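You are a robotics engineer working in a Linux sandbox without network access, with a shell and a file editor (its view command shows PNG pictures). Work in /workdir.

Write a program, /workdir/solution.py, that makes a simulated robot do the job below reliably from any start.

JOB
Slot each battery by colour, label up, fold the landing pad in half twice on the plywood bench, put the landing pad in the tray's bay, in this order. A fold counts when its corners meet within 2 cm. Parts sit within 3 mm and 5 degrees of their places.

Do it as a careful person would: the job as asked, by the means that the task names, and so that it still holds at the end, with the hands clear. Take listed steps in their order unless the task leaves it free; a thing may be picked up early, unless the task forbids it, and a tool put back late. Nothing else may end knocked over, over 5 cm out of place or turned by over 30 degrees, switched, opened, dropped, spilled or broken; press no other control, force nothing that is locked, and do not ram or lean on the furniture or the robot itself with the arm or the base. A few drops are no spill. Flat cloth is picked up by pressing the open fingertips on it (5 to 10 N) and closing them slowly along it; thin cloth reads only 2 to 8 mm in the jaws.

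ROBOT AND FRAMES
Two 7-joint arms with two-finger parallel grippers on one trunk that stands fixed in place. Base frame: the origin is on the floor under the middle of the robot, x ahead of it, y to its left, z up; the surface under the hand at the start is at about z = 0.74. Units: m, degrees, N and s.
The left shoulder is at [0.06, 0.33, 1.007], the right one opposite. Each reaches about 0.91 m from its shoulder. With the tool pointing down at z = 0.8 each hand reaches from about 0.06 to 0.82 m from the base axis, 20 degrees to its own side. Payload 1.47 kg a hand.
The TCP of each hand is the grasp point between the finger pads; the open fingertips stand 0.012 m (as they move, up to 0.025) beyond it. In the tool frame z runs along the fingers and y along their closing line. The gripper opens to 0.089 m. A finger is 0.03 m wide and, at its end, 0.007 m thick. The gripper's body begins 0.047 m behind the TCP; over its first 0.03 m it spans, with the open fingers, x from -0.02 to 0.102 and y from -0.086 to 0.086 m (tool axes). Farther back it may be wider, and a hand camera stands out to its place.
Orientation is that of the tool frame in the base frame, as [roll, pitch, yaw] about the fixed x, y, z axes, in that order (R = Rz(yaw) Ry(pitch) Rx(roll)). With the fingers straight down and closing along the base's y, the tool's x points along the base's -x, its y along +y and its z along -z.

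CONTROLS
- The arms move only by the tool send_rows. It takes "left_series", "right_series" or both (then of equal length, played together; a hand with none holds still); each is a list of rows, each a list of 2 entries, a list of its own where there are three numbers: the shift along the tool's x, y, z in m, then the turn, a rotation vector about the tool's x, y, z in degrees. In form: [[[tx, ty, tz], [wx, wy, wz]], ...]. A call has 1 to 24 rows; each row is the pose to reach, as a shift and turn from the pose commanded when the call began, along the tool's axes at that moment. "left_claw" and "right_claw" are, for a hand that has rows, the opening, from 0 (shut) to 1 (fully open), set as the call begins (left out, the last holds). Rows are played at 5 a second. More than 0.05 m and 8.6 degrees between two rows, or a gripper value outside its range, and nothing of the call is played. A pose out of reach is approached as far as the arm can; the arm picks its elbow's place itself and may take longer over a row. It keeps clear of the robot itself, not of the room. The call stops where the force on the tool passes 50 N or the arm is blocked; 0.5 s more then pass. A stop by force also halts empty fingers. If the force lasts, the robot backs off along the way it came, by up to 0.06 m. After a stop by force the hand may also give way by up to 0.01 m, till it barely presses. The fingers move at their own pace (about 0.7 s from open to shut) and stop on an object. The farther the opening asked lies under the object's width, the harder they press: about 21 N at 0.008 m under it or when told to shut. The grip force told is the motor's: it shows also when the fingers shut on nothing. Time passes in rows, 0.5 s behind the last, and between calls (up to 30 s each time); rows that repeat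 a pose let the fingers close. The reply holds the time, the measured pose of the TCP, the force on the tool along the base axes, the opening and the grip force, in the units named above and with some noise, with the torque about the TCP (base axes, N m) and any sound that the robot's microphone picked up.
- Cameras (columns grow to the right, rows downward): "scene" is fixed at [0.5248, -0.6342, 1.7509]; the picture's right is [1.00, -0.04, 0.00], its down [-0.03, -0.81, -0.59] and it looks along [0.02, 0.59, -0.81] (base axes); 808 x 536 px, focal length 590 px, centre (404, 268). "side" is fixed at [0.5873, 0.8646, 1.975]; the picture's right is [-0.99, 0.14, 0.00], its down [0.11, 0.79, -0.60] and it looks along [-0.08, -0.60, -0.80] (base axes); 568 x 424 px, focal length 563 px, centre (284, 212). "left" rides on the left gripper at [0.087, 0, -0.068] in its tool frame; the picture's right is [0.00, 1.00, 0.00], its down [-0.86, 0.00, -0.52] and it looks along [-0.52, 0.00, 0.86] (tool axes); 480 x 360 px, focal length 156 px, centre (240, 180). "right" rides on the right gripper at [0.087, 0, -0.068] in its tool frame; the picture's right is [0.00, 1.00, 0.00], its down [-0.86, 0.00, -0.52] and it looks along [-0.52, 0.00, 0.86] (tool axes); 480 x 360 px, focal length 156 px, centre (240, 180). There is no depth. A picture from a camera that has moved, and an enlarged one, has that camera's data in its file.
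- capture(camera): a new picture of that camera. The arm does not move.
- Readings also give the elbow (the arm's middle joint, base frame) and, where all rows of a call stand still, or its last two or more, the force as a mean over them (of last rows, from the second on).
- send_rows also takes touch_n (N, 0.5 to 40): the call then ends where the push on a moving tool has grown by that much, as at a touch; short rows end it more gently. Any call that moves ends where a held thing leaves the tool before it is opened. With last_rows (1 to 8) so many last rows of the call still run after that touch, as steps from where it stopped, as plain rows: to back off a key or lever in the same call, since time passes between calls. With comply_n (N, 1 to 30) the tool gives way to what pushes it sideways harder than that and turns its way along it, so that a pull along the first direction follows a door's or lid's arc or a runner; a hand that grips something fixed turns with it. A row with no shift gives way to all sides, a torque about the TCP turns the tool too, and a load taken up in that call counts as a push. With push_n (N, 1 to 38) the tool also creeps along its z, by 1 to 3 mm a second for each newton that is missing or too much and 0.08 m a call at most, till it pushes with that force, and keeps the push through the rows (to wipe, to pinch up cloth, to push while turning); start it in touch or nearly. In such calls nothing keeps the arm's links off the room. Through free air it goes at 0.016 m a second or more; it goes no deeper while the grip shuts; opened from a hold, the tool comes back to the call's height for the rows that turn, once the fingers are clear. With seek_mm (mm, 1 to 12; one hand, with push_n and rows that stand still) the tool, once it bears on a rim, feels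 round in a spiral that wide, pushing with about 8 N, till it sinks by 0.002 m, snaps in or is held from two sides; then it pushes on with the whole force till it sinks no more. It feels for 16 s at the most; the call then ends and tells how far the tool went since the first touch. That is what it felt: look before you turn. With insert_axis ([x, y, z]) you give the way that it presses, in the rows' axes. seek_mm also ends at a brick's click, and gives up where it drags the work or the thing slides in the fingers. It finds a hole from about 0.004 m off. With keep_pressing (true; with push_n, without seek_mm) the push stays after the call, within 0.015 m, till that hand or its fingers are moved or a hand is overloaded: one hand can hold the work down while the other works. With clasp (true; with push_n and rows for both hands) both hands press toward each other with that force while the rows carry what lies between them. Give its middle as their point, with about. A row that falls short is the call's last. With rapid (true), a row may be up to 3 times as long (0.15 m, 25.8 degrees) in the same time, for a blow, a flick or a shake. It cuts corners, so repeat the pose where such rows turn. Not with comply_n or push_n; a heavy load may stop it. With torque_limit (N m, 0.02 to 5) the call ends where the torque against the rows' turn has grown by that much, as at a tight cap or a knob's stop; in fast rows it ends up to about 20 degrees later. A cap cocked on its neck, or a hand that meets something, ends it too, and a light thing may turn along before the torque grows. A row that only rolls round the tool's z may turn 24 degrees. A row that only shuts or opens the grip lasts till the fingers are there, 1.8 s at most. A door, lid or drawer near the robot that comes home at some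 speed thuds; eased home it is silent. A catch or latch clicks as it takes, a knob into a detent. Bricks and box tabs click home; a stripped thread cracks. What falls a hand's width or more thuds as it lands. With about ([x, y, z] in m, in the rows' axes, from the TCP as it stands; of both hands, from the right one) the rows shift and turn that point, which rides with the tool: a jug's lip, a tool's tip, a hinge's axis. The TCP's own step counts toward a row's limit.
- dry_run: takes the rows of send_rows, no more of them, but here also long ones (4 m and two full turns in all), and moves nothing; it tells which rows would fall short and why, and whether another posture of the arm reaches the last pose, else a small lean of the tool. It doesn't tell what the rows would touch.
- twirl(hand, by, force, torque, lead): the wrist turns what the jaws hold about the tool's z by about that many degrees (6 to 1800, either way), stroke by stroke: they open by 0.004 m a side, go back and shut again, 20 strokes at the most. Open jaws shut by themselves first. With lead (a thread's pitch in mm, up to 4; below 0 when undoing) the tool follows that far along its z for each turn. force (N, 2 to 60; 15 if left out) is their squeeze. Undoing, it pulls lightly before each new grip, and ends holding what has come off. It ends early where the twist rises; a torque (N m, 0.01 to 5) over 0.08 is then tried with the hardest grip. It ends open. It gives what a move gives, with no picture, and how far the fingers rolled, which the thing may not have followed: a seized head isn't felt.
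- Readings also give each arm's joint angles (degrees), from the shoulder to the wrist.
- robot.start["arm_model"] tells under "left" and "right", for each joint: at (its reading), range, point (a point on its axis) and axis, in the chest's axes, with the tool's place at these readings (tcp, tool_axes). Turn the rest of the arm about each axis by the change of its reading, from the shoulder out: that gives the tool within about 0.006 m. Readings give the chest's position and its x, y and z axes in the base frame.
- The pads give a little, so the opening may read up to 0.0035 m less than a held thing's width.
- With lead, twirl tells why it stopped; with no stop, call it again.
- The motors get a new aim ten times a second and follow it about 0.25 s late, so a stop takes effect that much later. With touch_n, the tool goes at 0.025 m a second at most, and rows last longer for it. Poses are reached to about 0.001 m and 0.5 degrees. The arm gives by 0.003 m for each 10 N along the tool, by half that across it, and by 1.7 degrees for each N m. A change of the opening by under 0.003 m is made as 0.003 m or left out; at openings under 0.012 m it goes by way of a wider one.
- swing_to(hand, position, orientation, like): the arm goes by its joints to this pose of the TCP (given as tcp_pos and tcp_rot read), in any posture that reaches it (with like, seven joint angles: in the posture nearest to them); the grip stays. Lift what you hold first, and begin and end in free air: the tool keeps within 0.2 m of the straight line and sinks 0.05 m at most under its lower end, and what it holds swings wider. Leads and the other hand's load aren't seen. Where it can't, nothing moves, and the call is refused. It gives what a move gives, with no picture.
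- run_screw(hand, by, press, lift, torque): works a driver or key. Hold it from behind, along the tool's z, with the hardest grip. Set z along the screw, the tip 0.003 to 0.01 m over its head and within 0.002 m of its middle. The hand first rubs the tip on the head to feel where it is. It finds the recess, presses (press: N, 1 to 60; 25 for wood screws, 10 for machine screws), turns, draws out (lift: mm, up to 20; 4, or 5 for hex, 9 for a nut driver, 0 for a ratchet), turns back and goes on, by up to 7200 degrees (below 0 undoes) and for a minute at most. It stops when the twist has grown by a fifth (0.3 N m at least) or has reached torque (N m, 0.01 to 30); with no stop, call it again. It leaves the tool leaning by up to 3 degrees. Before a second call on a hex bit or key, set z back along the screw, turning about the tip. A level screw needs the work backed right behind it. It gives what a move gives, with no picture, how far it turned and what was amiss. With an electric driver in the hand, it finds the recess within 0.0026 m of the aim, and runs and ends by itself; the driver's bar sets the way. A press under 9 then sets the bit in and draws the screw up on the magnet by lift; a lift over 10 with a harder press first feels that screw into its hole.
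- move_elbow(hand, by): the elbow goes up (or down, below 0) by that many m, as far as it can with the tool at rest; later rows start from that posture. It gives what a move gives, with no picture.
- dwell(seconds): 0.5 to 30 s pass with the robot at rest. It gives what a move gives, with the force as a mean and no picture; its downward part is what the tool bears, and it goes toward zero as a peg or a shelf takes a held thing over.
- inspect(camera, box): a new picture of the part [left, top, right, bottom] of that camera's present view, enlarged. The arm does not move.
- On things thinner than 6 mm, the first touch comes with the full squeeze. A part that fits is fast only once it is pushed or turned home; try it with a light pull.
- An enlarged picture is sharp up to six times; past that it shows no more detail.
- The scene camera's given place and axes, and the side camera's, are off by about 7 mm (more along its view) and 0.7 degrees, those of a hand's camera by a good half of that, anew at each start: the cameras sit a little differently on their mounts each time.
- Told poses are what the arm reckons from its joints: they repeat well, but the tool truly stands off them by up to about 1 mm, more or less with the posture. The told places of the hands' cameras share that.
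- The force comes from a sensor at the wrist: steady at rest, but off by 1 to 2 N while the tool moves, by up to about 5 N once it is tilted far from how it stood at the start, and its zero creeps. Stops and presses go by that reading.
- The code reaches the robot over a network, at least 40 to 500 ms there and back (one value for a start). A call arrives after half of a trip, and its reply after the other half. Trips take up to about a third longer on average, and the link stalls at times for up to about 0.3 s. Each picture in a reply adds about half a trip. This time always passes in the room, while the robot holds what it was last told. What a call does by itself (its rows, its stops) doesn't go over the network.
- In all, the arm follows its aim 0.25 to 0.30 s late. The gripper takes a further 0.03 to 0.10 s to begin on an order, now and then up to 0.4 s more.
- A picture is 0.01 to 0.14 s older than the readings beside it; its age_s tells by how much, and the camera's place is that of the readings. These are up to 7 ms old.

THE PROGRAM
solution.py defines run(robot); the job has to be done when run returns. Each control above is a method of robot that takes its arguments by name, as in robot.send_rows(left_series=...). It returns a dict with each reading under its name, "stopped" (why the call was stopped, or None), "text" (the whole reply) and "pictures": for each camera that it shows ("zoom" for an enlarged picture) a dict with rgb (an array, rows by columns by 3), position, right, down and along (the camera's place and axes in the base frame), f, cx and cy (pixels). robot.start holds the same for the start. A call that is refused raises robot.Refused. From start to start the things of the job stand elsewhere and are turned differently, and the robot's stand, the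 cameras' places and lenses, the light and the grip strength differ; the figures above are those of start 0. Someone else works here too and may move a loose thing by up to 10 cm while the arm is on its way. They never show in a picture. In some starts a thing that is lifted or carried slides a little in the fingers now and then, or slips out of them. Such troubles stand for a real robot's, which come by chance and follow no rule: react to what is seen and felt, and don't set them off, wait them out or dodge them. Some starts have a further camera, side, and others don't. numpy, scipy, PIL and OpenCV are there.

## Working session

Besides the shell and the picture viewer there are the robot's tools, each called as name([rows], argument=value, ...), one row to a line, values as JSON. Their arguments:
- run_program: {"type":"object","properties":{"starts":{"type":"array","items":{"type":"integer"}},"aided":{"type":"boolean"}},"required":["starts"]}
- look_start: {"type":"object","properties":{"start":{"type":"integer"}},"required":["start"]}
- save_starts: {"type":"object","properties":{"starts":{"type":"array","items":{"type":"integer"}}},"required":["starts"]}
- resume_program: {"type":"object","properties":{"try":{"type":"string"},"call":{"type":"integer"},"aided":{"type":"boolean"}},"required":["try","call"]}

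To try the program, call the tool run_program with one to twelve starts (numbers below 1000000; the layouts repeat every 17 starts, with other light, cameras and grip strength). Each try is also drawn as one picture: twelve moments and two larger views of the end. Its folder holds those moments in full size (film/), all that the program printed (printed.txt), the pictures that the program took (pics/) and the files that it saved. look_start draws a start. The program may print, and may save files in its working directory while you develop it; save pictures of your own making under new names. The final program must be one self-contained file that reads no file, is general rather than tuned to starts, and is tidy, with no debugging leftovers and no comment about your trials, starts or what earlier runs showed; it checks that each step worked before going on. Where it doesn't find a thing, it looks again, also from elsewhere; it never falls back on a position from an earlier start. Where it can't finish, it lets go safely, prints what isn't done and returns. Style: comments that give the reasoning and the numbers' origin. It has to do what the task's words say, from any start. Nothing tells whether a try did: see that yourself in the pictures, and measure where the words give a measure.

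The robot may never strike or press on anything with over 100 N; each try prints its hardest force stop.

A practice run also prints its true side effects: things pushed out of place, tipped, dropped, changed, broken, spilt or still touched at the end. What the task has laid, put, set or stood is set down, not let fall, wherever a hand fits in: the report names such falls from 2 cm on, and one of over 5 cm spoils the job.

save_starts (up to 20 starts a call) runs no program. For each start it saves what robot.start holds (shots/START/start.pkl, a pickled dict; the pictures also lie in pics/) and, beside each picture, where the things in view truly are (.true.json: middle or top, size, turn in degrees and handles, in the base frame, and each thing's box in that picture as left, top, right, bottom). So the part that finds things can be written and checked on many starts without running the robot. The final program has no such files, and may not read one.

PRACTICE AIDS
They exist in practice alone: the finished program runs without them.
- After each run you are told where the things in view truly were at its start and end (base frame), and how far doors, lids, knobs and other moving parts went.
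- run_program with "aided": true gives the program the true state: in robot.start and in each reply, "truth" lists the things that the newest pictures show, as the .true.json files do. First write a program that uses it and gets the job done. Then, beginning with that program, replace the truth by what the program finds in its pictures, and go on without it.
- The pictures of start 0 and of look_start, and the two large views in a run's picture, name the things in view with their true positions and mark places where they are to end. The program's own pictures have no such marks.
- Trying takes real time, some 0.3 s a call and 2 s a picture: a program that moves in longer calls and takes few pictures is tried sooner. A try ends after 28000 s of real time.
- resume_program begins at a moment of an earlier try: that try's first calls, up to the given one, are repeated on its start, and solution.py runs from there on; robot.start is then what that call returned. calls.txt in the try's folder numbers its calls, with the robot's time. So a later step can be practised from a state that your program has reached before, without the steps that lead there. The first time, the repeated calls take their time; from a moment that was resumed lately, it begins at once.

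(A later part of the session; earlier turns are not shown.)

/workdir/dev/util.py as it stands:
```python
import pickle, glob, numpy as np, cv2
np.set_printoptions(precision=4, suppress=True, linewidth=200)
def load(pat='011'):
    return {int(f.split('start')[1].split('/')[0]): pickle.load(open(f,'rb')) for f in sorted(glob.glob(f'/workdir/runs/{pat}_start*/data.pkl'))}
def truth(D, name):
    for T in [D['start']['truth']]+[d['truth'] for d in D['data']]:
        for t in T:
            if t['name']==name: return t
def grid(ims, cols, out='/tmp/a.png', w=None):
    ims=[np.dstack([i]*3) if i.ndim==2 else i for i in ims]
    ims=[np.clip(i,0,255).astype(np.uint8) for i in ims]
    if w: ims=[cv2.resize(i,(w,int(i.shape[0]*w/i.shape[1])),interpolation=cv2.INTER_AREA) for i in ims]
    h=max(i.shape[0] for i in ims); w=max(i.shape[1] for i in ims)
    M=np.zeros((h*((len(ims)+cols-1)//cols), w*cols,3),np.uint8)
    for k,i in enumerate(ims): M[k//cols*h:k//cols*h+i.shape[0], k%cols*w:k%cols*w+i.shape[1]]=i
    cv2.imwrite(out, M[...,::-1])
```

View /tmp/a.png

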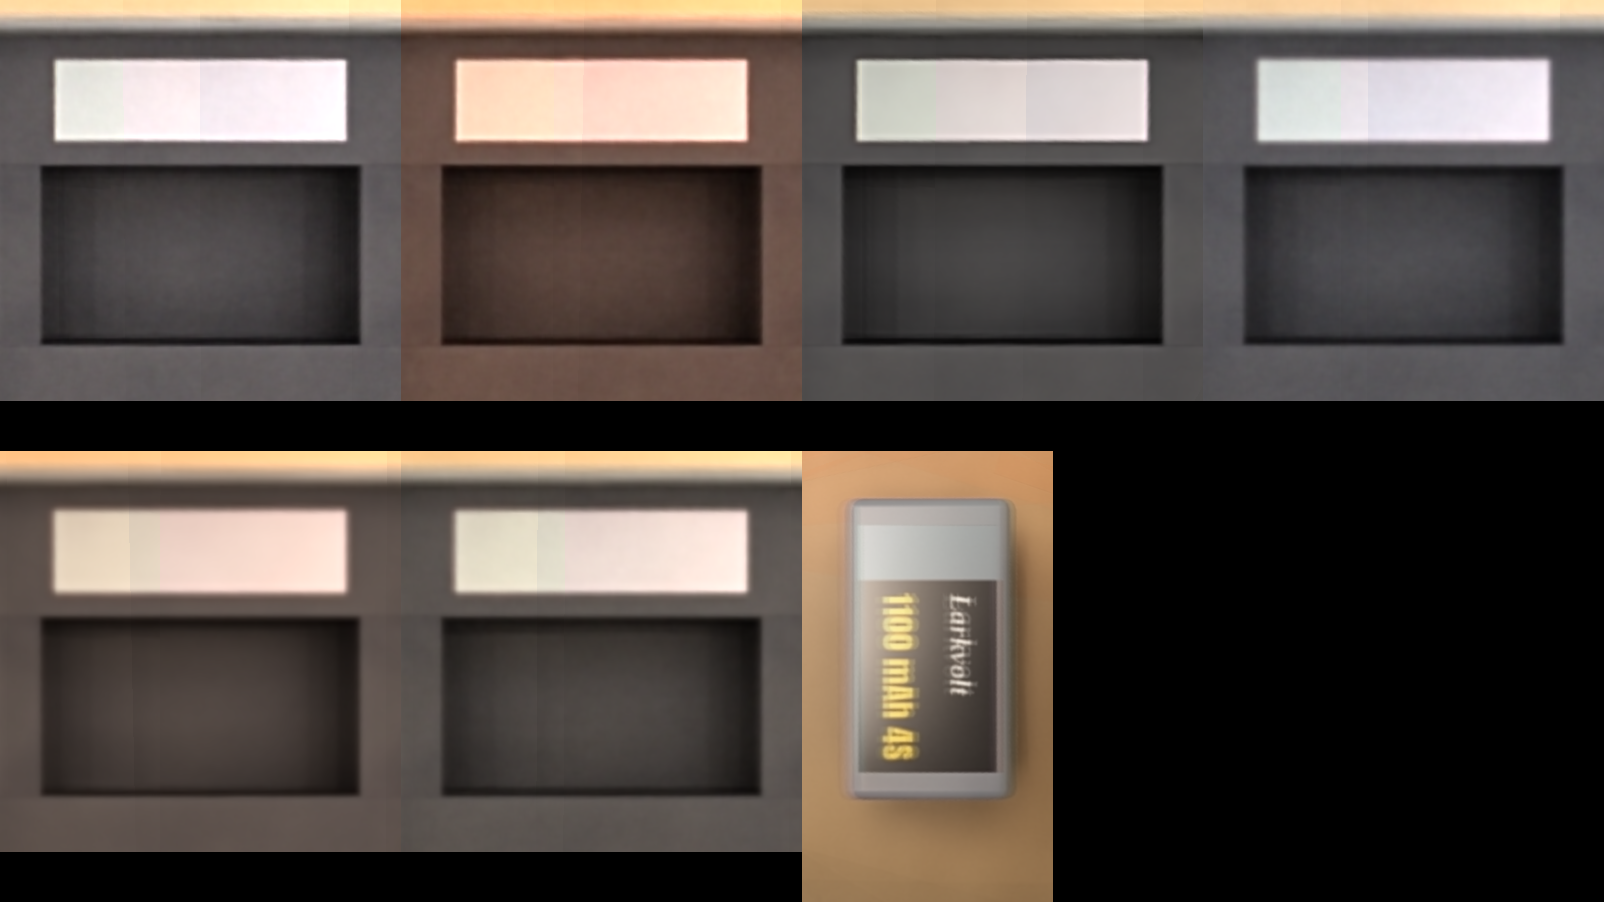

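View /tmp/b.png

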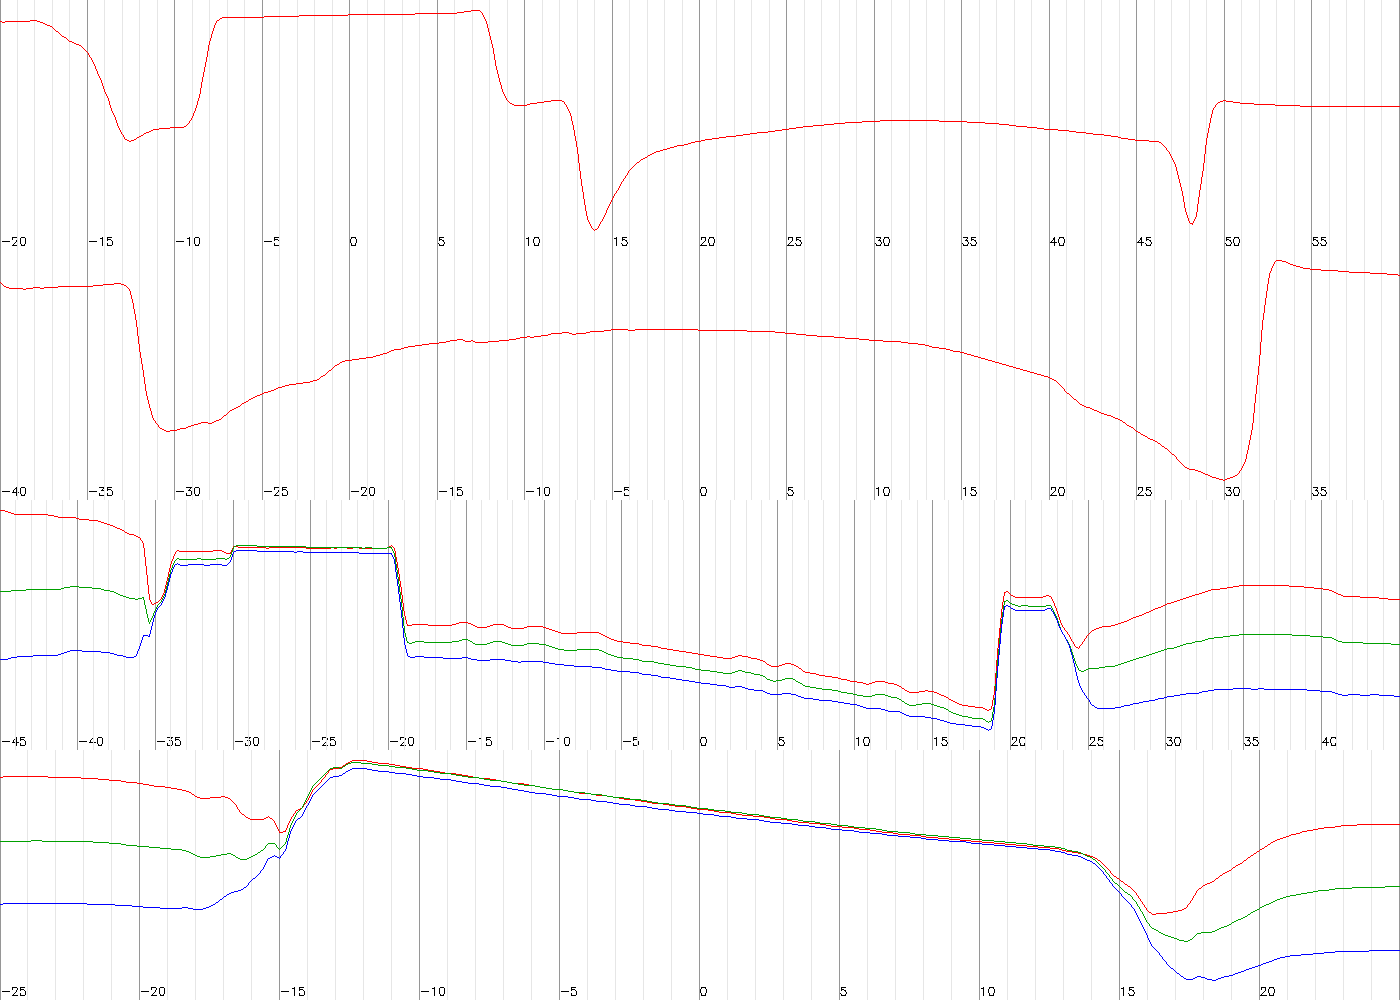

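```bash
cd /workdir; cat > src/a_head.py <<'E'
"""Slot the flight packs by colour, fold the landing pad twice, lay it in the tray's bay.

Lengths are in m and angles in degrees, in the base frame. All places come from the two hand
cameras; the constants are sizes of the things and of the robot.
"""
from collections import namedtuple

import cv2
import numpy as np
from scipy.ndimage import gaussian_filter1d
from scipy.optimize import least_squares
from scipy.spatial.transform import Rotation

# The robot, from its data sheet.
BENCH = 0.74
SHOULDER = {"left": np.array([0.06, 0.33]), "right": np.array([0.06, -0.33])}
SIDE = {"left": 1, "right": -1}
FULL_OPENING = 0.089
CAMERA_ON_TOOL = np.array([0.087, 0.0, -0.068])
TOOL_DOWN = Rotation.from_euler("xyz", [180, 0, 180], degrees=True)
TIP = 0.025      # nearly shut fingertips stand this far beyond the TCP
REACH = 0.69     # from a shoulder, tool straight down at the bench, less 2 cm to spare

# The things, as measured in plan views.
PACK = np.array([0.062, 0.034, 0.033])
LABEL_OFFSET = 0.0056                       # from the pack's middle, along it
FOAM = BENCH + 0.030                        # top of the foam, on which the colour strips lie
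TRAY_FLOOR = BENCH + 0.004
TRAY_RIM = BENCH + 0.036
SLOT_Y = 0.074 * np.array([1.5, 0.5, -0.5, -1.5])
POCKET_X = 0.031                            # tray frame: origin amid the strips, x to the bay
TRAY_X, TRAY_Y = (-0.016, 0.344), (-0.155, 0.155)


class Unfinished(Exception):
    """A step that could not be made to work."""


E
cat > src/b_vision.py <<'E'
# ---------------------------------------------------------------- pictures

def axes_of(pose):
    """Rows x, y, z of a flat thing whose pose is (x, y, z, yaw, pitch)."""
    return Rotation.from_euler("ZY", pose[3:5], degrees=True).as_matrix().T


def point_on(pose, x, y=0.0, z=0.0):
    return pose[:3] + np.array([x, y, z]) @ axes_of(pose)


def wrapped(angle, period=360.0):
    return (angle + period / 2) % period - period / 2


class View:
    """A picture with its camera, corrected by the mount's error (shift, rotation vector)."""

    def __init__(self, picture, mount, gains):
        self.rgb = picture["rgb"].astype(np.float32) * np.float32(gains)
        self.f = picture["f"]
        self.centre = np.array([picture["cx"], picture["cy"]]) - 0.5
        self.told_place = np.array(picture["position"])
        self.told_axes = np.array([picture[name] for name in ("right", "down", "along")])
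        self.remount(mount)

    def remount(self, mount):
        self.mount = mount
        self.place = self.told_place + mount[:3] @ self.told_axes
        self.axes = Rotation.from_rotvec(-mount[3:], degrees=True).as_matrix() @ self.told_axes
        return self

    def project(self, points):
        d = (points - self.place) @ self.axes.T
        return self.centre + self.f * d[..., :2] / np.maximum(d[..., 2:], 1e-3)

    def on_plane(self, pixels, origin, normal):
        rays = (pixels - self.centre) / self.f @ self.axes[:2] + self.axes[2]
        return self.place + rays * ((origin - self.place) @ normal / (rays @ normal))[..., None]

    def sample(self, points):
        """Colours at a 2-D array of points; NaN outside the picture."""
        uv = self.project(points).astype(np.float32)
        return cv2.remap(self.rgb, uv[..., 0], uv[..., 1], cv2.INTER_LINEAR,
                         borderValue=(np.nan,) * 3)

    def plan(self, pose, xs, ys, cell):
        """The colours and the points of a grid laid in the plane of a pose."""
        x, y = (np.arange(lo + cell / 2, hi, cell) for lo, hi in (xs, ys))
        axes = axes_of(pose)
        points = pose[:3] + x[:, None, None] * axes[0] + y[None, :, None] * axes[1]
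        return self.sample(points), points

    def colour(self, pose, xs, ys):
        rgb = self.plan(pose, xs, ys, 0.001)[0].reshape(-1, 3)
        rgb = rgb[np.isfinite(rgb[:, 0])]
        return np.median(rgb, axis=0) if len(rgb) else np.ones(3)


def chroma(rgb):
    """Colour apart from brightness: (0, 0) for grey."""
    r, g, b = np.moveaxis(np.log(np.maximum(rgb, 4.0)), -1, 0)
    return np.stack([r - g, b - g], axis=-1)


def wood_gains(view):
    """Channel gains that give the bench, the commonest bright thing in view, plywood's colour."""
    rgb = view.plan(np.array([0, 0, BENCH, 0, 0]), (0.3, 0.95), (-0.7, 0.5), 0.005)[0]
    rgb = rgb[np.isfinite(rgb[..., 0])]
    rgb = rgb[rgb[:, 1] > 0.75 * np.percentile(rgb[:, 1], 75)]
    return np.array([190.0, 155.0, 110.0]) / np.median(rgb, axis=0)


class Mark:
    """A flat pattern of known size: rectangles on a plain ground, each (x0, x1, y0, y1, shade).

    All of them make the template by which it is found; the sides of the first few, which are
    sharp, then give its pose to a fraction of a millimetre.
    """

    def __init__(self, ground, rectangles, sharp):
        self.ground, self.rectangles = ground, rectangles
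        self.darker = ground[4] > rectangles[0][4]
        points, normals = [], []
        for x0, x1, y0, y1, _ in rectangles[:sharp]:
            for t in np.linspace(0.15, 0.85, 4):
                x, y = x0 + t * (x1 - x0), y0 + t * (y1 - y0)
                points += [(x0, y, 0), (x1, y, 0), (x, y0, 0), (x, y1, 0)]
                normals += [(-1, 0, 0), (1, 0, 0), (0, -1, 0), (0, 1, 0)]
        self.points, self.normals = np.array(points), np.array(normals, float)

    def template(self, cell):
        x0, x1, y0, y1, shade = self.ground
        x, y = (np.arange(lo + cell / 2, hi, cell) for lo, hi in ((x0, x1), (y0, y1)))
        image = np.full((len(x), len(y)), shade, np.float32)
        for a, b, c, d, tone in self.rectangles:
            cover = np.outer(*(np.clip(np.minimum(t - lo, hi - t) / cell + 0.5, 0, 1)
                               for t, lo, hi in ((x, a, b), (y, c, d))))
            image += cover * (tone - image)
        return image

    def search(self, view, middle, radius, yaws, cell, least=0.5):
        """Level poses, best first, at which the picture correlates with the template."""
        template, (x0, x1, y0, y1, _) = self.template(cell), self.ground
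        found = []
        for yaw in yaws:
            pose = np.r_[middle[:3], yaw, 0.0]
            rgb, points = view.plan(pose, (x0 - radius, x1 + radius),
                                    (y0 - radius, y1 + radius), cell)
            # The strongest channel is high for every paint, blue too, and low for black.
            bright = np.sqrt(np.nan_to_num(rgb.max(axis=2), nan=60.0))
            score = cv2.matchTemplate(bright, template, cv2.TM_CCOEFF_NORMED)
            peaks = (score > least) & (score == cv2.dilate(score, np.ones((9, 9))))
            corner = np.array([x0 + cell / 2, y0 + cell / 2, 0]) @ axes_of(pose)
            found += [(score[i, j], np.r_[points[i, j] - corner, yaw, 0.0])
                      for i, j in np.argwhere(peaks)]
        return sorted(found, key=lambda hit: -hit[0])

    def edges(self, view, pose, reach):
        """Pixels of the steepest step within reach of each edge point, and which are real."""
        axes = axes_of(pose)
        points, normals = pose[:3] + self.points @ axes, self.normals @ axes
        across = np.linspace(-1.3, 1.3, 53) * reach
        lines = points[:, None] + across[None, :, None] * normals[:, None]
        along = np.cross(normals, axes[2])[:, None]
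        profile = np.mean([view.sample(lines + t * along).max(axis=2)
                           for t in np.linspace(-0.002, 0.002, 7)], axis=0)
        inside = np.isfinite(profile).all(axis=1)
        profile = np.nan_to_num(profile) * (1 if self.darker else -1)
        slope = gaussian_filter1d(profile, 2.0, axis=1, order=1)
        row, best = np.arange(len(points)), slope[:, 6:-6].argmax(axis=1) + 6
        a, b, c = (slope[row, best + k] for k in (-1, 0, 1))
        between = np.clip(0.5 * (a - c) / np.minimum(a - 2 * b + c, -1e-6), -1, 1)
        shift = across[best] + between * (across[1] - across[0])
        step = profile[row, best + 6] - profile[row, best - 6]
        return view.project(points + shift[:, None] * normals), inside & (step > 8)

    def solve(self, sightings, pose, free):
        """Least squares over the free ones of the pose's 5 and the mount's 6 numbers.

        Returns the pose, the mount, and how many edge points fit to 0.5 mm.
        """
        unit = np.r_[[0.004] * 3, 4.0, 4.0, [0.004] * 3, [0.4] * 3]
        first = np.r_[pose, sightings[0][0].mount]

        def state(step):
            x = first.copy()
            x[free] += step * unit[free]
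            return x

        def misfit(step):
            x = state(step)
            axes, errors = axes_of(x), []
            for view, pixels, real in sightings:
                seen = (view.remount(x[5:]).on_plane(pixels, x[:3], axes[2]) - x[:3]) @ axes.T
                errors.append(((seen - self.points) * self.normals).sum(axis=1)[real])
            # The mount's error is about one unit in each number, which serves as its prior.
            return np.r_[np.concatenate(errors) / 0.00025, x[5:] / unit[5:], 0.1 * step]

        step = np.zeros(len(free))
        for loss in ("soft_l1", "cauchy"):
            step = least_squares(misfit, step, loss=loss).x
        x = state(step)
        return x[:5], x[5:], int((np.abs(misfit(step)[:-6 - len(free)]) < 2).sum())

    def fit(self, view, pose, free=(0, 1, 3), reaches=(0.0025, 0.002, 0.0015)):
        """The refined pose, the number of edge points that bear it out, and those points."""
        for reach in reaches:
            sighting = (view, *self.edges(view, pose, reach))
            pose, _, support = self.solve([sighting], pose, list(free))
        return pose, support, sighting


# Four bright strips on black foam; a black label with a line of yellow print on a bright pack.
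STRIPS = Mark((-0.013, 0.06, -0.148, 0.148, 0.0),
              [(-0.0081, 0.0081, y - 0.0291, y + 0.0291, 1.0) for y in SLOT_Y], sharp=4)
YELLOW_PRINT = (-0.0166, 0.0166, -0.009, -0.0023)
LABEL = Mark((-0.035, 0.024, -0.0165, 0.0165, 1.0),
             [(-0.01923, 0.01923, -0.01382, 0.01382, 0.0), YELLOW_PRINT + (0.8,),
              (-0.0166, 0.0035, 0.004, 0.008, 0.4)], sharp=1)

Pack = namedtuple("Pack", "label slot")


def middle_of(label):
    """The middle of a pack's top, from its label's pose."""
    return point_on(label, -LABEL_OFFSET)


def slot_for(rgb, strip_chromas):
    """The strip that has this colour. Glare pales a colour but keeps its hue."""
    c = chroma(rgb)
    errors = [np.linalg.norm(c - s * np.clip(c @ s / (s @ s + 1e-9), 0.3, 1.6))
              for s in strip_chromas]
    return int(np.argmin(errors))


def packs_in(view, middle, radius, strip_chromas, yaws=range(0, 360, 10), cell=0.0015):
    """The packs that lie label up within radius of a point at the height of their tops."""
    packs = []
    for _, label in LABEL.search(view, middle, radius, yaws, cell, least=0.55):
        if any(np.linalg.norm(label[:2] - pack.label[:2]) < 0.03 for pack in packs):
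            continue
        ink = view.plan(label, YELLOW_PRINT[:2], YELLOW_PRINT[2:], 0.001)[0].mean(axis=(0, 1))
        black = view.colour(label, (0.005, 0.017), (-0.001, 0.012))
        body = view.colour(label, (-0.032, -0.022), (-0.012, 0.012))
        lift = ink - black
        if lift[:2].min() > max(20, 1.8 * lift[2]) and black.max() < 0.8 * body.max():
            packs.append(Pack(label, slot_for(body, strip_chromas)))
    return packs


E
cat > /tmp/t.py <<'E'
import sys,time; sys.path.insert(0,'dev')
from util import *
exec(open('src/a_head.py').read()+open('src/b_vision.py').read())
A=load()
names=['green','pink','white','blue']
for st,D in A.items():
    v=View(D['data'][0]['wide'],np.zeros(6),np.ones(3)); g=wood_gains(v)
    v=View(D['data'][0]['wide'],np.zeros(6),g)
    t0=time.time()
    hits=STRIPS.search(v,np.array([0.55,-0.3,FOAM]),0.35,range(-40,41,4),0.003)
    tray,sup,_=STRIPS.fit(v,hits[0][1],reaches=(0.005,0.004))
    print(st,g.round(2),[(round(float(h[0]),2),h[1][[0,1,3]].round(3)) for h in hits[:1]],tray,sup,time.time()-t0)
    S=[]
    for d in D['data'][1:5]:
        w=View(d['zoom'],np.zeros(6),g); h=STRIPS.search(w,tray,0.02,[tray[3]],0.001,0.2)
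        p,sup,s=STRIPS.fit(w,h[0][1]); S.append(s); print('    ',round(h[0][0],2),p,sup)
    tray,m,sup=STRIPS.solve(S,tray,[0,1,3,5,6,7,8,9,10]); print('  cal',tray,m,sup)
    sc=[chroma(S[0][0].colour(tray,(-.005,.005),(y-.02,y+.02))) for y in SLOT_Y]; print('  ',np.round(sc,2).tolist())
    for key,ds in (('wide',D['data'][:1]),('zoom',D['data'][:1]),('zoom',D['data'][5:9])):
      for d in ds:
        t0=time.time(); v=View(d[key],m,g)
        if d['tag']=='over': P=packs_in(v,np.array([0.62,-0.1,0.773]),0.35,sc)
        else: P=packs_in(v,np.r_[v.place[:2],0.773],0.03,sc,cell=0.001)
        out=[]
        for p in P:
            t=[t for t in d['truth'] if t['name'].startswith(names[p.slot])]
            l,sup,_=LABEL.fit(v,p.label)
            out.append((names[p.slot],((middle_of(l)[:2]-t[0]['centre'][:2])*1e3).round(1).tolist() if t else None,round(wrapped(l[3]-t[0]['yaw'])) if t else None,sup,chroma(v.colour(l,(-.032,-.022),(-.012,.012))).astype(float).round(2).tolist()))
        print('  ',key,d['tag'],out,round(time.time()-t0,1))
E
python /tmp/t.py
```

```text
1 [0.91 0.92 0.89] [(0.84, array([ 0.506, -0.446,  0.   ]))] [ 0.5065 -0.4462  0.77    0.1478  0.    ] 38 0.37755560874938965
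     0.82 [ 0.5071 -0.4454  0.77   -0.2981  0.    ] 40
     0.85 [ 0.5011 -0.4481  0.77   -0.3327  0.    ] 41
     0.84 [ 0.5099 -0.4509  0.77   -0.3912  0.    ] 40
     0.67 [ 0.5007 -0.4494  0.77   -0.2299  0.    ] 30
  cal [ 0.5057 -0.4494  0.77   -0.145   0.    ] [ 0.0032 -0.0009  0.0036 -0.2959  0.2947 -0.0578] 206
   [[-0.8299999833106995, -0.6600000262260437], [0.6600000262260437, 0.23000000417232513], [0.05999999865889549, -0.11999999731779099], [-0.5699999928474426, 0.5199999809265137]]
   wide over [('pink', [0.1, -0.3], 0, 13, [0.3, 0.13]), ('white', [0.1, 0.9], 0, 11, [0.0, -0.06])] 1.8
   zoom over [('pink', [0.5, -0.1], -1, 14, [0.29, 0.12]), ('white', [0.9, -0.5], -1, 10, [0.0, -0.06]), ('white', [112.0, 13.3], -104, 4, [0.22, -0.35])] 1.8
   zoom green [('white', [111.7, 12.2], 161, 5, [0.19, -0.39])] 0.1
   zoom white [] 0.1
   zoom pink [] 0.1
   zoom blue [('white', [123.0, 134.2], 155, 6, [0.19, -0.33])] 0.1
12 [0.88 1.05 1.16] [(0.85, array([ 0.557, -0.248,  0.   ]))] [ 0.5553 -0.2488  0.77    0.4148  0.    ] 24 0.34139442443847656
     0.84 [ 0.5548 -0.25    0.77    0.1885  0.    ] 40
     0.86 [ 0.5545 -0.2507  0.77    0.183   0.    ] 47
     0.86 [ 0.5561 -0.25    0.77    0.2569  0.    ] 40
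     0.69 [ 0.5557 -0.2502  0.77    0.1642  0.    ] 30
  cal [ 0.5551 -0.2505  0.77   -0.3028  0.    ] [-0.0002  0.0009 -0.0024  0.0904  0.0228  0.5896] 221
   [[-0.8199999928474426, -0.6600000262260437], [0.6700000166893005, 0.25999999046325684], [0.05000000074505806, -0.09000000357627869], [-0.550000011920929, 0.550000011920929]]
   wide over [('pink', [1.6, -1.7], -1, 14, [0.6, 0.25]), ('green', [-0.5, -2.0], 0, 14, [-0.92, -0.73]), ('blue', [1.0, -1.5], -1, 10, [-0.57, 0.52]), ('white', [65.2, 91.4], 72, 6, [0.2, -0.33])] 1.8
   zoom over [('pink', [1.3, -1.4], 0, 12, [0.63, 0.25]), ('green', [-0.4, -2.0], -1, 16, [-0.94, -0.74]), ('blue', [0.9, -1.6], -1, 12, [-0.6, 0.52]), ('white', [64.3, 91.8], 64, 5, [0.19, -0.33])] 1.9
   zoom green [('green', [-0.9, -0.9], 0, 16, [-0.51, -0.49])] 0.1
   zoom white [] 0.1
   zoom pink [] 0.1
   zoom blue [('blue', [-0.6, -0.2], -1, 16, [-0.25, 0.35])] 0.1
16 [1.06 1.04 1.05] [(0.8, array([ 0.509, -0.452,  0.   ]))] [ 0.5074 -0.4507  0.77   -0.3271  0.    ] 21 0.34780335426330566
     0.79 [ 0.5064 -0.4467  0.77   -0.0884  0.    ] 31
     0.84 [ 0.5034 -0.45    0.77    0.0111  0.    ] 35
     0.83 [ 0.5093 -0.4502  0.77    0.0718  0.    ] 37
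     0.64 [ 0.5016 -0.456   0.77    0.3023  0.    ] 20
  cal [ 0.5067 -0.4501  0.77   -0.402   0.    ] [ 0.0036 -0.0042  0.0047 -0.5891 -0.2854  0.3482] 181
   [[-0.8399999737739563, -0.6499999761581421], [0.6899999976158142, 0.25999999046325684], [0.05999999865889549, -0.11999999731779099], [-0.5699999928474426, 0.5299999713897705]]
   wide over [('white', [1.9, 0.6], -1, 16, [0.03, -0.07]), ('pink', [3.1, 0.3], 0, 12, [0.56, 0.21]), ('blue', [2.5, -0.6], -1, 12, [-0.35, 0.44])] 1.8
   zoom over [('white', [1.9, 0.7], -1, 14, [0.03, -0.07]), ('pink', [3.2, 0.6], -2, 14, [0.55, 0.21]), ('blue', [2.7, -0.8], -1, 15, [-0.35, 0.43]), ('white', [142.8, 37.0], 98, 4, [0.17, -0.28])] 1.9
   zoom green [('green', [1.9, -0.1], -1, 15, [-0.19, -0.25])] 0.1
   zoom white [] 0.1
   zoom pink [] 0.1
   zoom blue [('blue', [1.9, -0.8], 0, 16, [-0.29, 0.39])] 0.1
3 [0.99 0.97 0.92] [(0.83, array([ 0.509, -0.452,  0.   ]))] [ 0.5105 -0.4506  0.77   -0.0879  0.    ] 36 0.33681559562683105
     0.84 [ 0.5088 -0.4514  0.77   -0.0309  0.    ] 61
     0.86 [ 0.5088 -0.4495  0.77    0.0074  0.    ] 55
     0.86 [ 0.5072 -0.4521  0.77   -0.0107  0.    ] 56
     0.69 [ 0.5084 -0.4501  0.77   -0.0398  0.    ] 42
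  cal [ 0.508  -0.4507  0.77   -0.0119  0.    ] [-0.0001 -0.0002  0.0001 -0.2866 -0.1289 -0.0912] 228
   [[-0.8500000238418579, -0.6600000262260437], [0.6700000166893005, 0.25], [0.05999999865889549, -0.11999999731779099], [-0.5699999928474426, 0.5199999809265137]]
   wide over [('white', [2.4, -0.5], 0, 14, [0.05, -0.1]), ('pink', [2.3, -0.6], 1, 11, [0.51, 0.18]), ('white', [72.6, 78.3], 80, 5, [0.16, -0.27]), ('white', [87.3, -18.6], -93, 5, [0.22, -0.35])] 1.9
   zoom over [('white', [2.7, -0.3], -1, 14, [0.03, -0.09]), ('pink', [2.0, -0.5], 2, 10, [0.47, 0.18]), ('white', [86.7, -21.0], -101, 5, [0.23, -0.37]), ('white', [73.8, 78.2], 85, 4, [0.16, -0.26])] 1.9
   zoom green [('green', [1.7, -1.0], 0, 15, [-0.38, -0.39])] 0.1
   zoom white [] 0.1
   zoom pink [] 0.1
   zoom blue [('blue', [1.6, -0.1], 0, 16, [-0.22, 0.31])] 0.1
5 [1.07 1.15 1.24] [(0.85, array([ 0.503, -0.398,  0.   ]))] [ 0.5038 -0.3983  0.77    0.0326  0.    ] 29 0.3298652172088623
     0.84 [ 0.5035 -0.3986  0.77   -0.2738  0.    ] 41
     0.85 [ 0.5053 -0.4028  0.77   -0.2431  0.    ] 37
     0.85 [ 0.5072 -0.3985  0.77   -0.2376  0.    ] 41
     0.69 [ 0.5055 -0.4015  0.77   -0.317   0.    ] 29
  cal [ 0.5061 -0.4004  0.77   -0.6772  0.    ] [ 0.0024 -0.0009 -0.004   0.0455 -0.3948  0.2562] 211
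   [[-0.8399999737739563, -0.6399999856948853], [0.6800000071525574, 0.2800000011920929], [0.05000000074505806, -0.10000000149011612], [-0.550000011920929, 0.5400000214576721]]
   wide over [('pink', [2.2, -1.0], -2, 10, [0.56, 0.23]), ('white', [0.3, -0.2], -1, 13, [0.02, -0.06]), ('blue', [4.2, -1.5], -1, 11, [-0.19, 0.4]), ('white', [94.4, 69.1], 104, 5, [0.17, -0.29]), ('white', [97.2, -29.6], -81, 6, [0.21, -0.33])] 1.8
   zoom over [('pink', [2.1, -0.8], -3, 10, [0.51, 0.22]), ('white', [0.0, 0.3], 0, 10, [-0.0, -0.06]), ('blue', [2.2, -2.0], -1, 12, [-0.2, 0.38]), ('white', [88.6, 67.6], 104, 5, [0.16, -0.26]), ('white', [97.8, -30.5], -83, 6, [0.2, -0.32])] 1.9
   zoom green [('green', [0.6, -1.4], -1, 15, [-0.36, -0.37])] 0.1
   zoom white [] 0.0
   zoom pink [] 0.0
   zoom blue [('blue', [0.3, -1.6], -1, 16, [-0.13, 0.28])] 0.1
7 [0.94 0.97 1.03] [(0.85, array([ 0.506, -0.353,  0.   ]))] [ 0.5064 -0.3512  0.77    0.7348  0.    ] 22 0.2572975158691406
     0.81 [ 0.5044 -0.3537  0.77    0.1703  0.    ] 37
     0.82 [ 0.5106 -0.3522  0.77    0.0801  0.    ] 37
     0.83 [ 0.5036 -0.3482  0.77    0.1351  0.    ] 38
     0.66 [ 0.5114 -0.3511  0.77    0.0942  0.    ] 26
  cal [ 0.5068 -0.3502  0.77   -0.1137  0.    ] [-0.0035 -0.0011 -0.0049 -0.1164 -0.0853  0.2122] 199
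   [[-0.8399999737739563, -0.6499999761581421], [0.6899999976158142, 0.2800000011920929], [0.05000000074505806, -0.09000000357627869], [-0.5699999928474426, 0.550000011920929]]
   wide over [('white', [1.2, -0.5], 0, 12, [-0.01, -0.07]), ('pink', [2.0, -1.8], -2, 10, [0.61, 0.26]), ('blue', [2.2, -1.8], 0, 12, [-0.3, 0.44]), ('white', [81.0, 86.5], 96, 7, [0.18, -0.28]), ('green', [-0.4, -0.7], 0, 12, [-0.3, -0.35])] 1.8
   zoom over [('pink', [1.6, -1.3], 0, 7, [0.63, 0.26]), ('white', [0.6, -0.7], 0, 13, [0.03, -0.06]), ('blue', [2.1, -2.1], 0, 12, [-0.3, 0.44]), ('white', [80.9, 86.3], 96, 6, [0.17, -0.28]), ('green', [-0.4, -0.7], 0, 12, [-0.32, -0.35])] 1.9
   zoom green [('green', [0.0, -0.3], 0, 16, [-0.44, -0.43])] 0.1
   zoom white [('white', [0.3, -0.5], 0, 16, [0.02, -0.05])] 0.1
   zoom pink [] 0.1
   zoom blue [('blue', [0.3, -0.9], 0, 16, [-0.15, 0.3])] 0.1
```

```bash
cd /workdir; cat > /tmp/t.py <<'E'
import sys,time; sys.path.insert(0,'dev')
from util import *
exec(open('src/a_head.py').read()+open('src/b_vision.py').read())
A=load(); ims=[]
rows=[]
for st,D in A.items():
    v=View(D['data'][0]['wide'],np.zeros(6),np.ones(3)); g=wood_gains(v)
    for key,ds in (('wide',D['data'][:1]),('zoom',D['data'][:1]),('zoom',D['data'][5:9])):
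      for d in ds:
        v=View(d[key],np.zeros(6),g)
        hits=LABEL.search(v,np.array([0.62,-0.1,0.773]),0.35,range(0,360,10),0.0015,0.45) if d['tag']=='over' else LABEL.search(v,np.r_[v.place[:2],0.773],0.05,range(0,360,10),0.001,0.45)
        keep=[]
        for s,l in hits:
            if any(np.linalg.norm(l[:2]-k[:2])<0.012 for k in keep): continue
            keep.append(l)
            t=[t for t in d['truth'] if 'pack' in t['name'] and np.linalg.norm(middle_of(l)[:2]-t['centre'][:2])<0.012 and abs(wrapped(l[3]-t['yaw']))<15]
            rgb=v.plan(l,(-.0166,.0166),(-.0125,.0125),0.001)[0]
            y=(np.minimum(rgb[...,0],rgb[...,1])-rgb[...,2]).mean(0)
            body = v.colour(l, (-0.032, -0.022), (-0.012, 0.012))
            rows.append((bool(t),s,y[4:10].mean(),y[13:].mean(),rgb[:,13:].max(2).mean()/body.max(),st,key,d['tag'],t[0]['name'] if t else ''))
            if t and key=='wide': ims.append(cv2.resize(np.nan_to_num(v.plan(l,(-.04,.03),(-.025,.025),0.0005)[0]),None,fx=1.5,fy=1.5))
T=[r for r in rows if r[0]]; F=[r for r in rows if not r[0] and np.isfinite(r[2])]
print(len(T),len(F))
f=lambda r:' '.join('%.2f'%x for x in r[1:5])+' '+str(r[5:])
print('true low score'); [print(f(r)) for r in sorted(T,key=lambda r:r[1])[:12]]
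print('true low yellow'); [print(f(r)) for r in sorted(T,key=lambda r:r[2]-r[3])[:8]]
print('true black',max(r[3] for r in T),max(r[4] for r in T))
print('false'); [print(f(r)) for r in sorted([r for r in F if r[2]-r[3]>10 and r[3]<25],key=lambda r:-r[1])[:25]]
grid(ims,8)
E
python /tmp/t.py
```

```text
63 3141
true low score
0.45 36.35 7.41 0.45 (3, 'zoom', 'over', 'green flight pack')
0.50 -9.35 -36.06 0.67 (7, 'wide', 'over', 'blue flight pack')
0.50 -8.33 -34.66 0.66 (7, 'zoom', 'over', 'blue flight pack')
0.55 33.93 1.77 0.52 (1, 'zoom', 'pink', 'pink flight pack')
0.58 5.97 6.41 0.50 (5, 'zoom', 'pink', 'pink flight pack')
0.58 28.95 45.95 0.54 (1, 'zoom', 'over', 'white flight pack')
0.58 7.15 10.57 0.52 (1, 'zoom', 'green', 'green flight pack')
0.59 62.03 5.55 0.48 (3, 'zoom', 'green', 'green flight pack')
0.60 6.83 6.90 0.51 (16, 'zoom', 'pink', 'pink flight pack')
0.61 6.76 22.18 0.72 (7, 'wide', 'over', 'green flight pack')
0.63 6.03 19.26 0.71 (7, 'zoom', 'over', 'green flight pack')
0.63 39.10 6.20 0.42 (16, 'zoom', 'white', 'white flight pack')
true low yellow
0.58 28.95 45.95 0.54 (1, 'zoom', 'over', 'white flight pack')
0.61 6.76 22.18 0.72 (7, 'wide', 'over', 'green flight pack')
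0.63 6.03 19.26 0.71 (7, 'zoom', 'over', 'green flight pack')
0.58 7.15 10.57 0.52 (1, 'zoom', 'green', 'green flight pack')
0.58 5.97 6.41 0.50 (5, 'zoom', 'pink', 'pink flight pack')
0.60 6.83 6.90 0.51 (16, 'zoom', 'pink', 'pink flight pack')
0.50 -8.33 -34.66 0.66 (7, 'zoom', 'over', 'blue flight pack')
0.50 -9.35 -36.06 0.67 (7, 'wide', 'over', 'blue flight pack')
true black 45.94731 0.719596
false
0.65 26.30 -7.71 0.33 (7, 'zoom', 'over', '')
0.65 32.48 6.67 0.54 (3, 'zoom', 'over', '')
0.65 30.91 6.49 0.53 (3, 'wide', 'over', '')
0.65 31.59 13.09 0.56 (1, 'wide', 'over', '')
0.64 27.44 -7.94 0.33 (7, 'wide', 'over', '')
0.64 31.83 13.23 0.57 (1, 'zoom', 'over', '')
0.64 4.98 -5.75 0.48 (16, 'zoom', 'over', '')
0.64 28.19 2.89 0.55 (7, 'zoom', 'over', '')
0.63 27.25 4.61 0.53 (16, 'wide', 'over', '')
0.63 28.39 3.26 0.55 (7, 'wide', 'over', '')
0.62 32.71 7.54 0.55 (5, 'zoom', 'over', '')
0.62 29.63 -4.43 0.41 (3, 'wide', 'over', '')
0.61 30.84 -2.00 0.41 (3, 'zoom', 'over', '')
0.61 26.70 4.29 0.54 (16, 'zoom', 'over', '')
0.61 30.47 4.35 0.61 (12, 'wide', 'over', '')
0.61 29.22 5.98 0.54 (7, 'wide', 'over', '')
0.61 29.36 6.86 0.55 (5, 'wide', 'over', '')
0.61 27.94 5.80 0.61 (12, 'zoom', 'over', '')
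0.60 35.74 9.39 0.61 (3, 'zoom', 'blue', '')
0.59 30.44 7.43 0.55 (7, 'zoom', 'over', '')
0.58 35.10 24.88 0.46 (5, 'zoom', 'green', '')
0.58 37.89 -11.04 0.49 (1, 'zoom', 'blue', '')
0.57 31.89 12.83 0.60 (5, 'wide', 'over', '')
0.57 33.92 1.28 0.42 (1, 'zoom', 'over', '')
0.57 37.83 17.43 0.63 (3, 'zoom', 'over', '')
```

View /tmp/a.png

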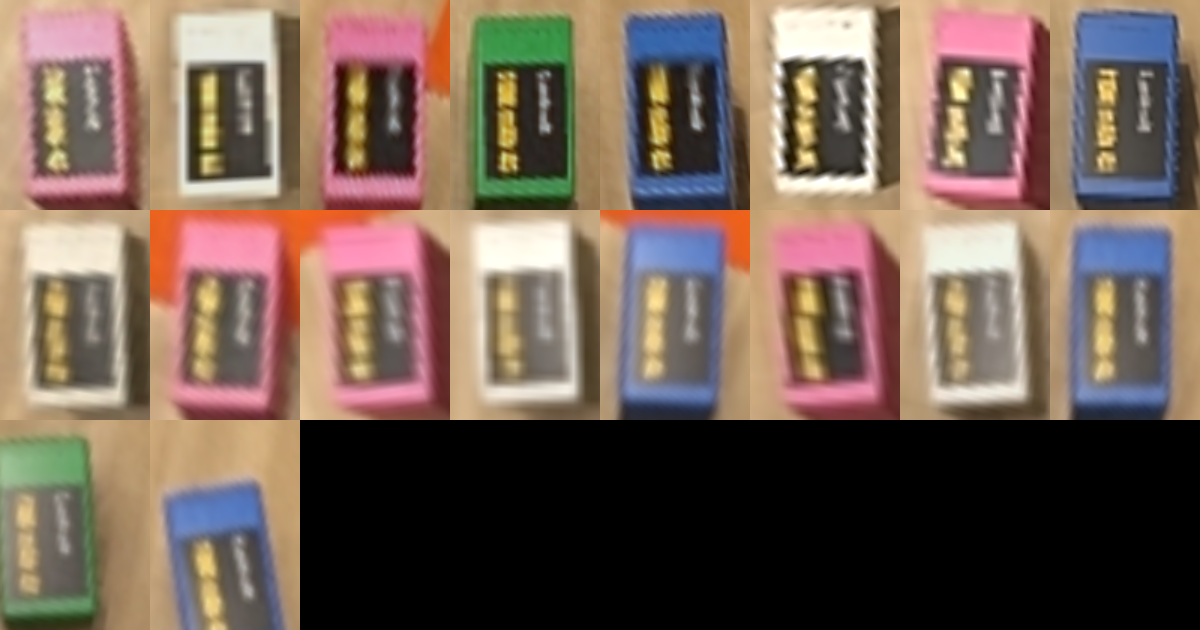

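```bash
cd /workdir; python - <<'E'
s=open('src/b_vision.py').read()
s=s.replace('''class Mark:''','''def slopes(image, faint):
    """Gradients scaled to unit length, so that glare and shadow don't matter, unless faint."""
    image = cv2.GaussianBlur(image, (0, 0), 0.6)
    g = np.nan_to_num(np.dstack(np.gradient(image)))
    return (g / np.sqrt((g ** 2).sum(axis=2, keepdims=True) + faint ** 2)).astype(np.float32)


class Mark:''')
s=s.replace('''        return image

    def search''','''        g = np.dstack(np.gradient(image))
        return (g / np.linalg.norm(g, axis=2).sum()).astype(np.float32)

    def search''')
s=s.replace('''            bright = np.sqrt(np.nan_to_num(rgb.max(axis=2), nan=60.0))
            score = cv2.matchTemplate(bright, template, cv2.TM_CCOEFF_NORMED)
''','''            score = cv2.matchTemplate(slopes(rgb.max(axis=2), 4.0), template, cv2.TM_CCORR)
''')
open('src/b_vision.py','w').write(s)
E
sed -i 's/,0.45)/,0.3)/g; s/for r in F if r\[2\]-r\[3\]>10 and r\[3\]<25/for r in F/' /tmp/t.py; python /tmp/t.py
```

```text
88 2827
true low score
0.31 25.26 44.67 0.63 (7, 'zoom', 'over', 'pink flight pack')
0.31 26.95 11.25 0.59 (1, 'zoom', 'over', 'green flight pack')
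0.32 32.72 9.19 0.55 (1, 'wide', 'over', 'green flight pack')
0.36 29.68 46.54 0.66 (5, 'zoom', 'over', 'pink flight pack')
0.36 4.62 25.65 0.57 (5, 'zoom', 'white', 'white flight pack')
0.37 0.81 11.30 0.67 (1, 'zoom', 'pink', 'pink flight pack')
0.38 32.06 7.09 0.50 (5, 'wide', 'over', 'green flight pack')
0.38 6.14 17.96 0.59 (12, 'zoom', 'pink', 'pink flight pack')
0.38 1.09 19.09 0.93 (7, 'wide', 'over', 'blue flight pack')
0.38 33.44 37.64 1.11 (1, 'zoom', 'over', 'white flight pack')
0.39 -8.81 24.56 0.69 (5, 'zoom', 'pink', 'pink flight pack')
0.40 -6.44 -12.95 1.00 (16, 'zoom', 'blue', 'blue flight pack')
true low yellow
0.39 -8.81 24.56 0.69 (5, 'zoom', 'pink', 'pink flight pack')
0.40 3.76 31.51 0.93 (12, 'zoom', 'over', 'green flight pack')
0.41 4.11 31.61 0.92 (12, 'wide', 'over', 'green flight pack')
0.44 3.25 27.63 0.63 (12, 'zoom', 'white', 'white flight pack')
0.43 1.69 22.96 0.81 (12, 'wide', 'over', 'pink flight pack')
0.36 4.62 25.65 0.57 (5, 'zoom', 'white', 'white flight pack')
0.31 25.26 44.67 0.63 (7, 'zoom', 'over', 'pink flight pack')
0.54 6.50 25.33 0.78 (7, 'wide', 'over', 'green flight pack')
true black 46.544567 1.1498168
false
0.67 11.37 8.39 0.81 (1, 'zoom', 'over', '')
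0.65 12.01 9.25 0.97 (1, 'wide', 'over', '')
0.62 -7.20 6.44 0.96 (3, 'zoom', 'over', '')
0.62 83.58 7.01 0.62 (3, 'zoom', 'white', '')
0.61 -55.21 7.47 0.64 (16, 'wide', 'over', '')
0.60 -57.61 7.62 0.64 (16, 'zoom', 'over', '')
0.58 21.49 24.52 0.77 (3, 'wide', 'over', '')
0.58 18.59 12.85 0.87 (3, 'zoom', 'over', '')
0.57 15.30 11.73 1.29 (7, 'zoom', 'over', '')
0.57 26.42 24.08 0.80 (3, 'zoom', 'over', '')
0.56 15.76 12.06 1.21 (7, 'wide', 'over', '')
0.55 -11.31 7.31 0.51 (16, 'wide', 'over', '')
0.55 -7.99 -0.24 0.89 (3, 'zoom', 'over', '')
0.54 12.02 -9.52 0.50 (1, 'wide', 'over', '')
0.54 -55.59 -3.28 0.32 (7, 'wide', 'over', '')
0.54 2.73 8.23 0.59 (12, 'wide', 'over', '')
0.54 -2.77 21.16 0.41 (12, 'zoom', 'over', '')
0.54 14.61 11.34 1.01 (5, 'wide', 'over', '')
0.53 33.82 24.67 0.99 (16, 'wide', 'over', '')
0.53 6.07 12.69 1.08 (16, 'wide', 'over', '')
0.53 -28.80 12.68 2.10 (1, 'zoom', 'over', '')
0.53 16.81 11.93 0.95 (5, 'zoom', 'over', '')
0.53 -6.96 -0.24 0.91 (3, 'wide', 'over', '')
0.53 5.78 5.16 0.68 (1, 'zoom', 'over', '')
0.53 4.62 9.25 0.59 (12, 'zoom', 'over', '')
```

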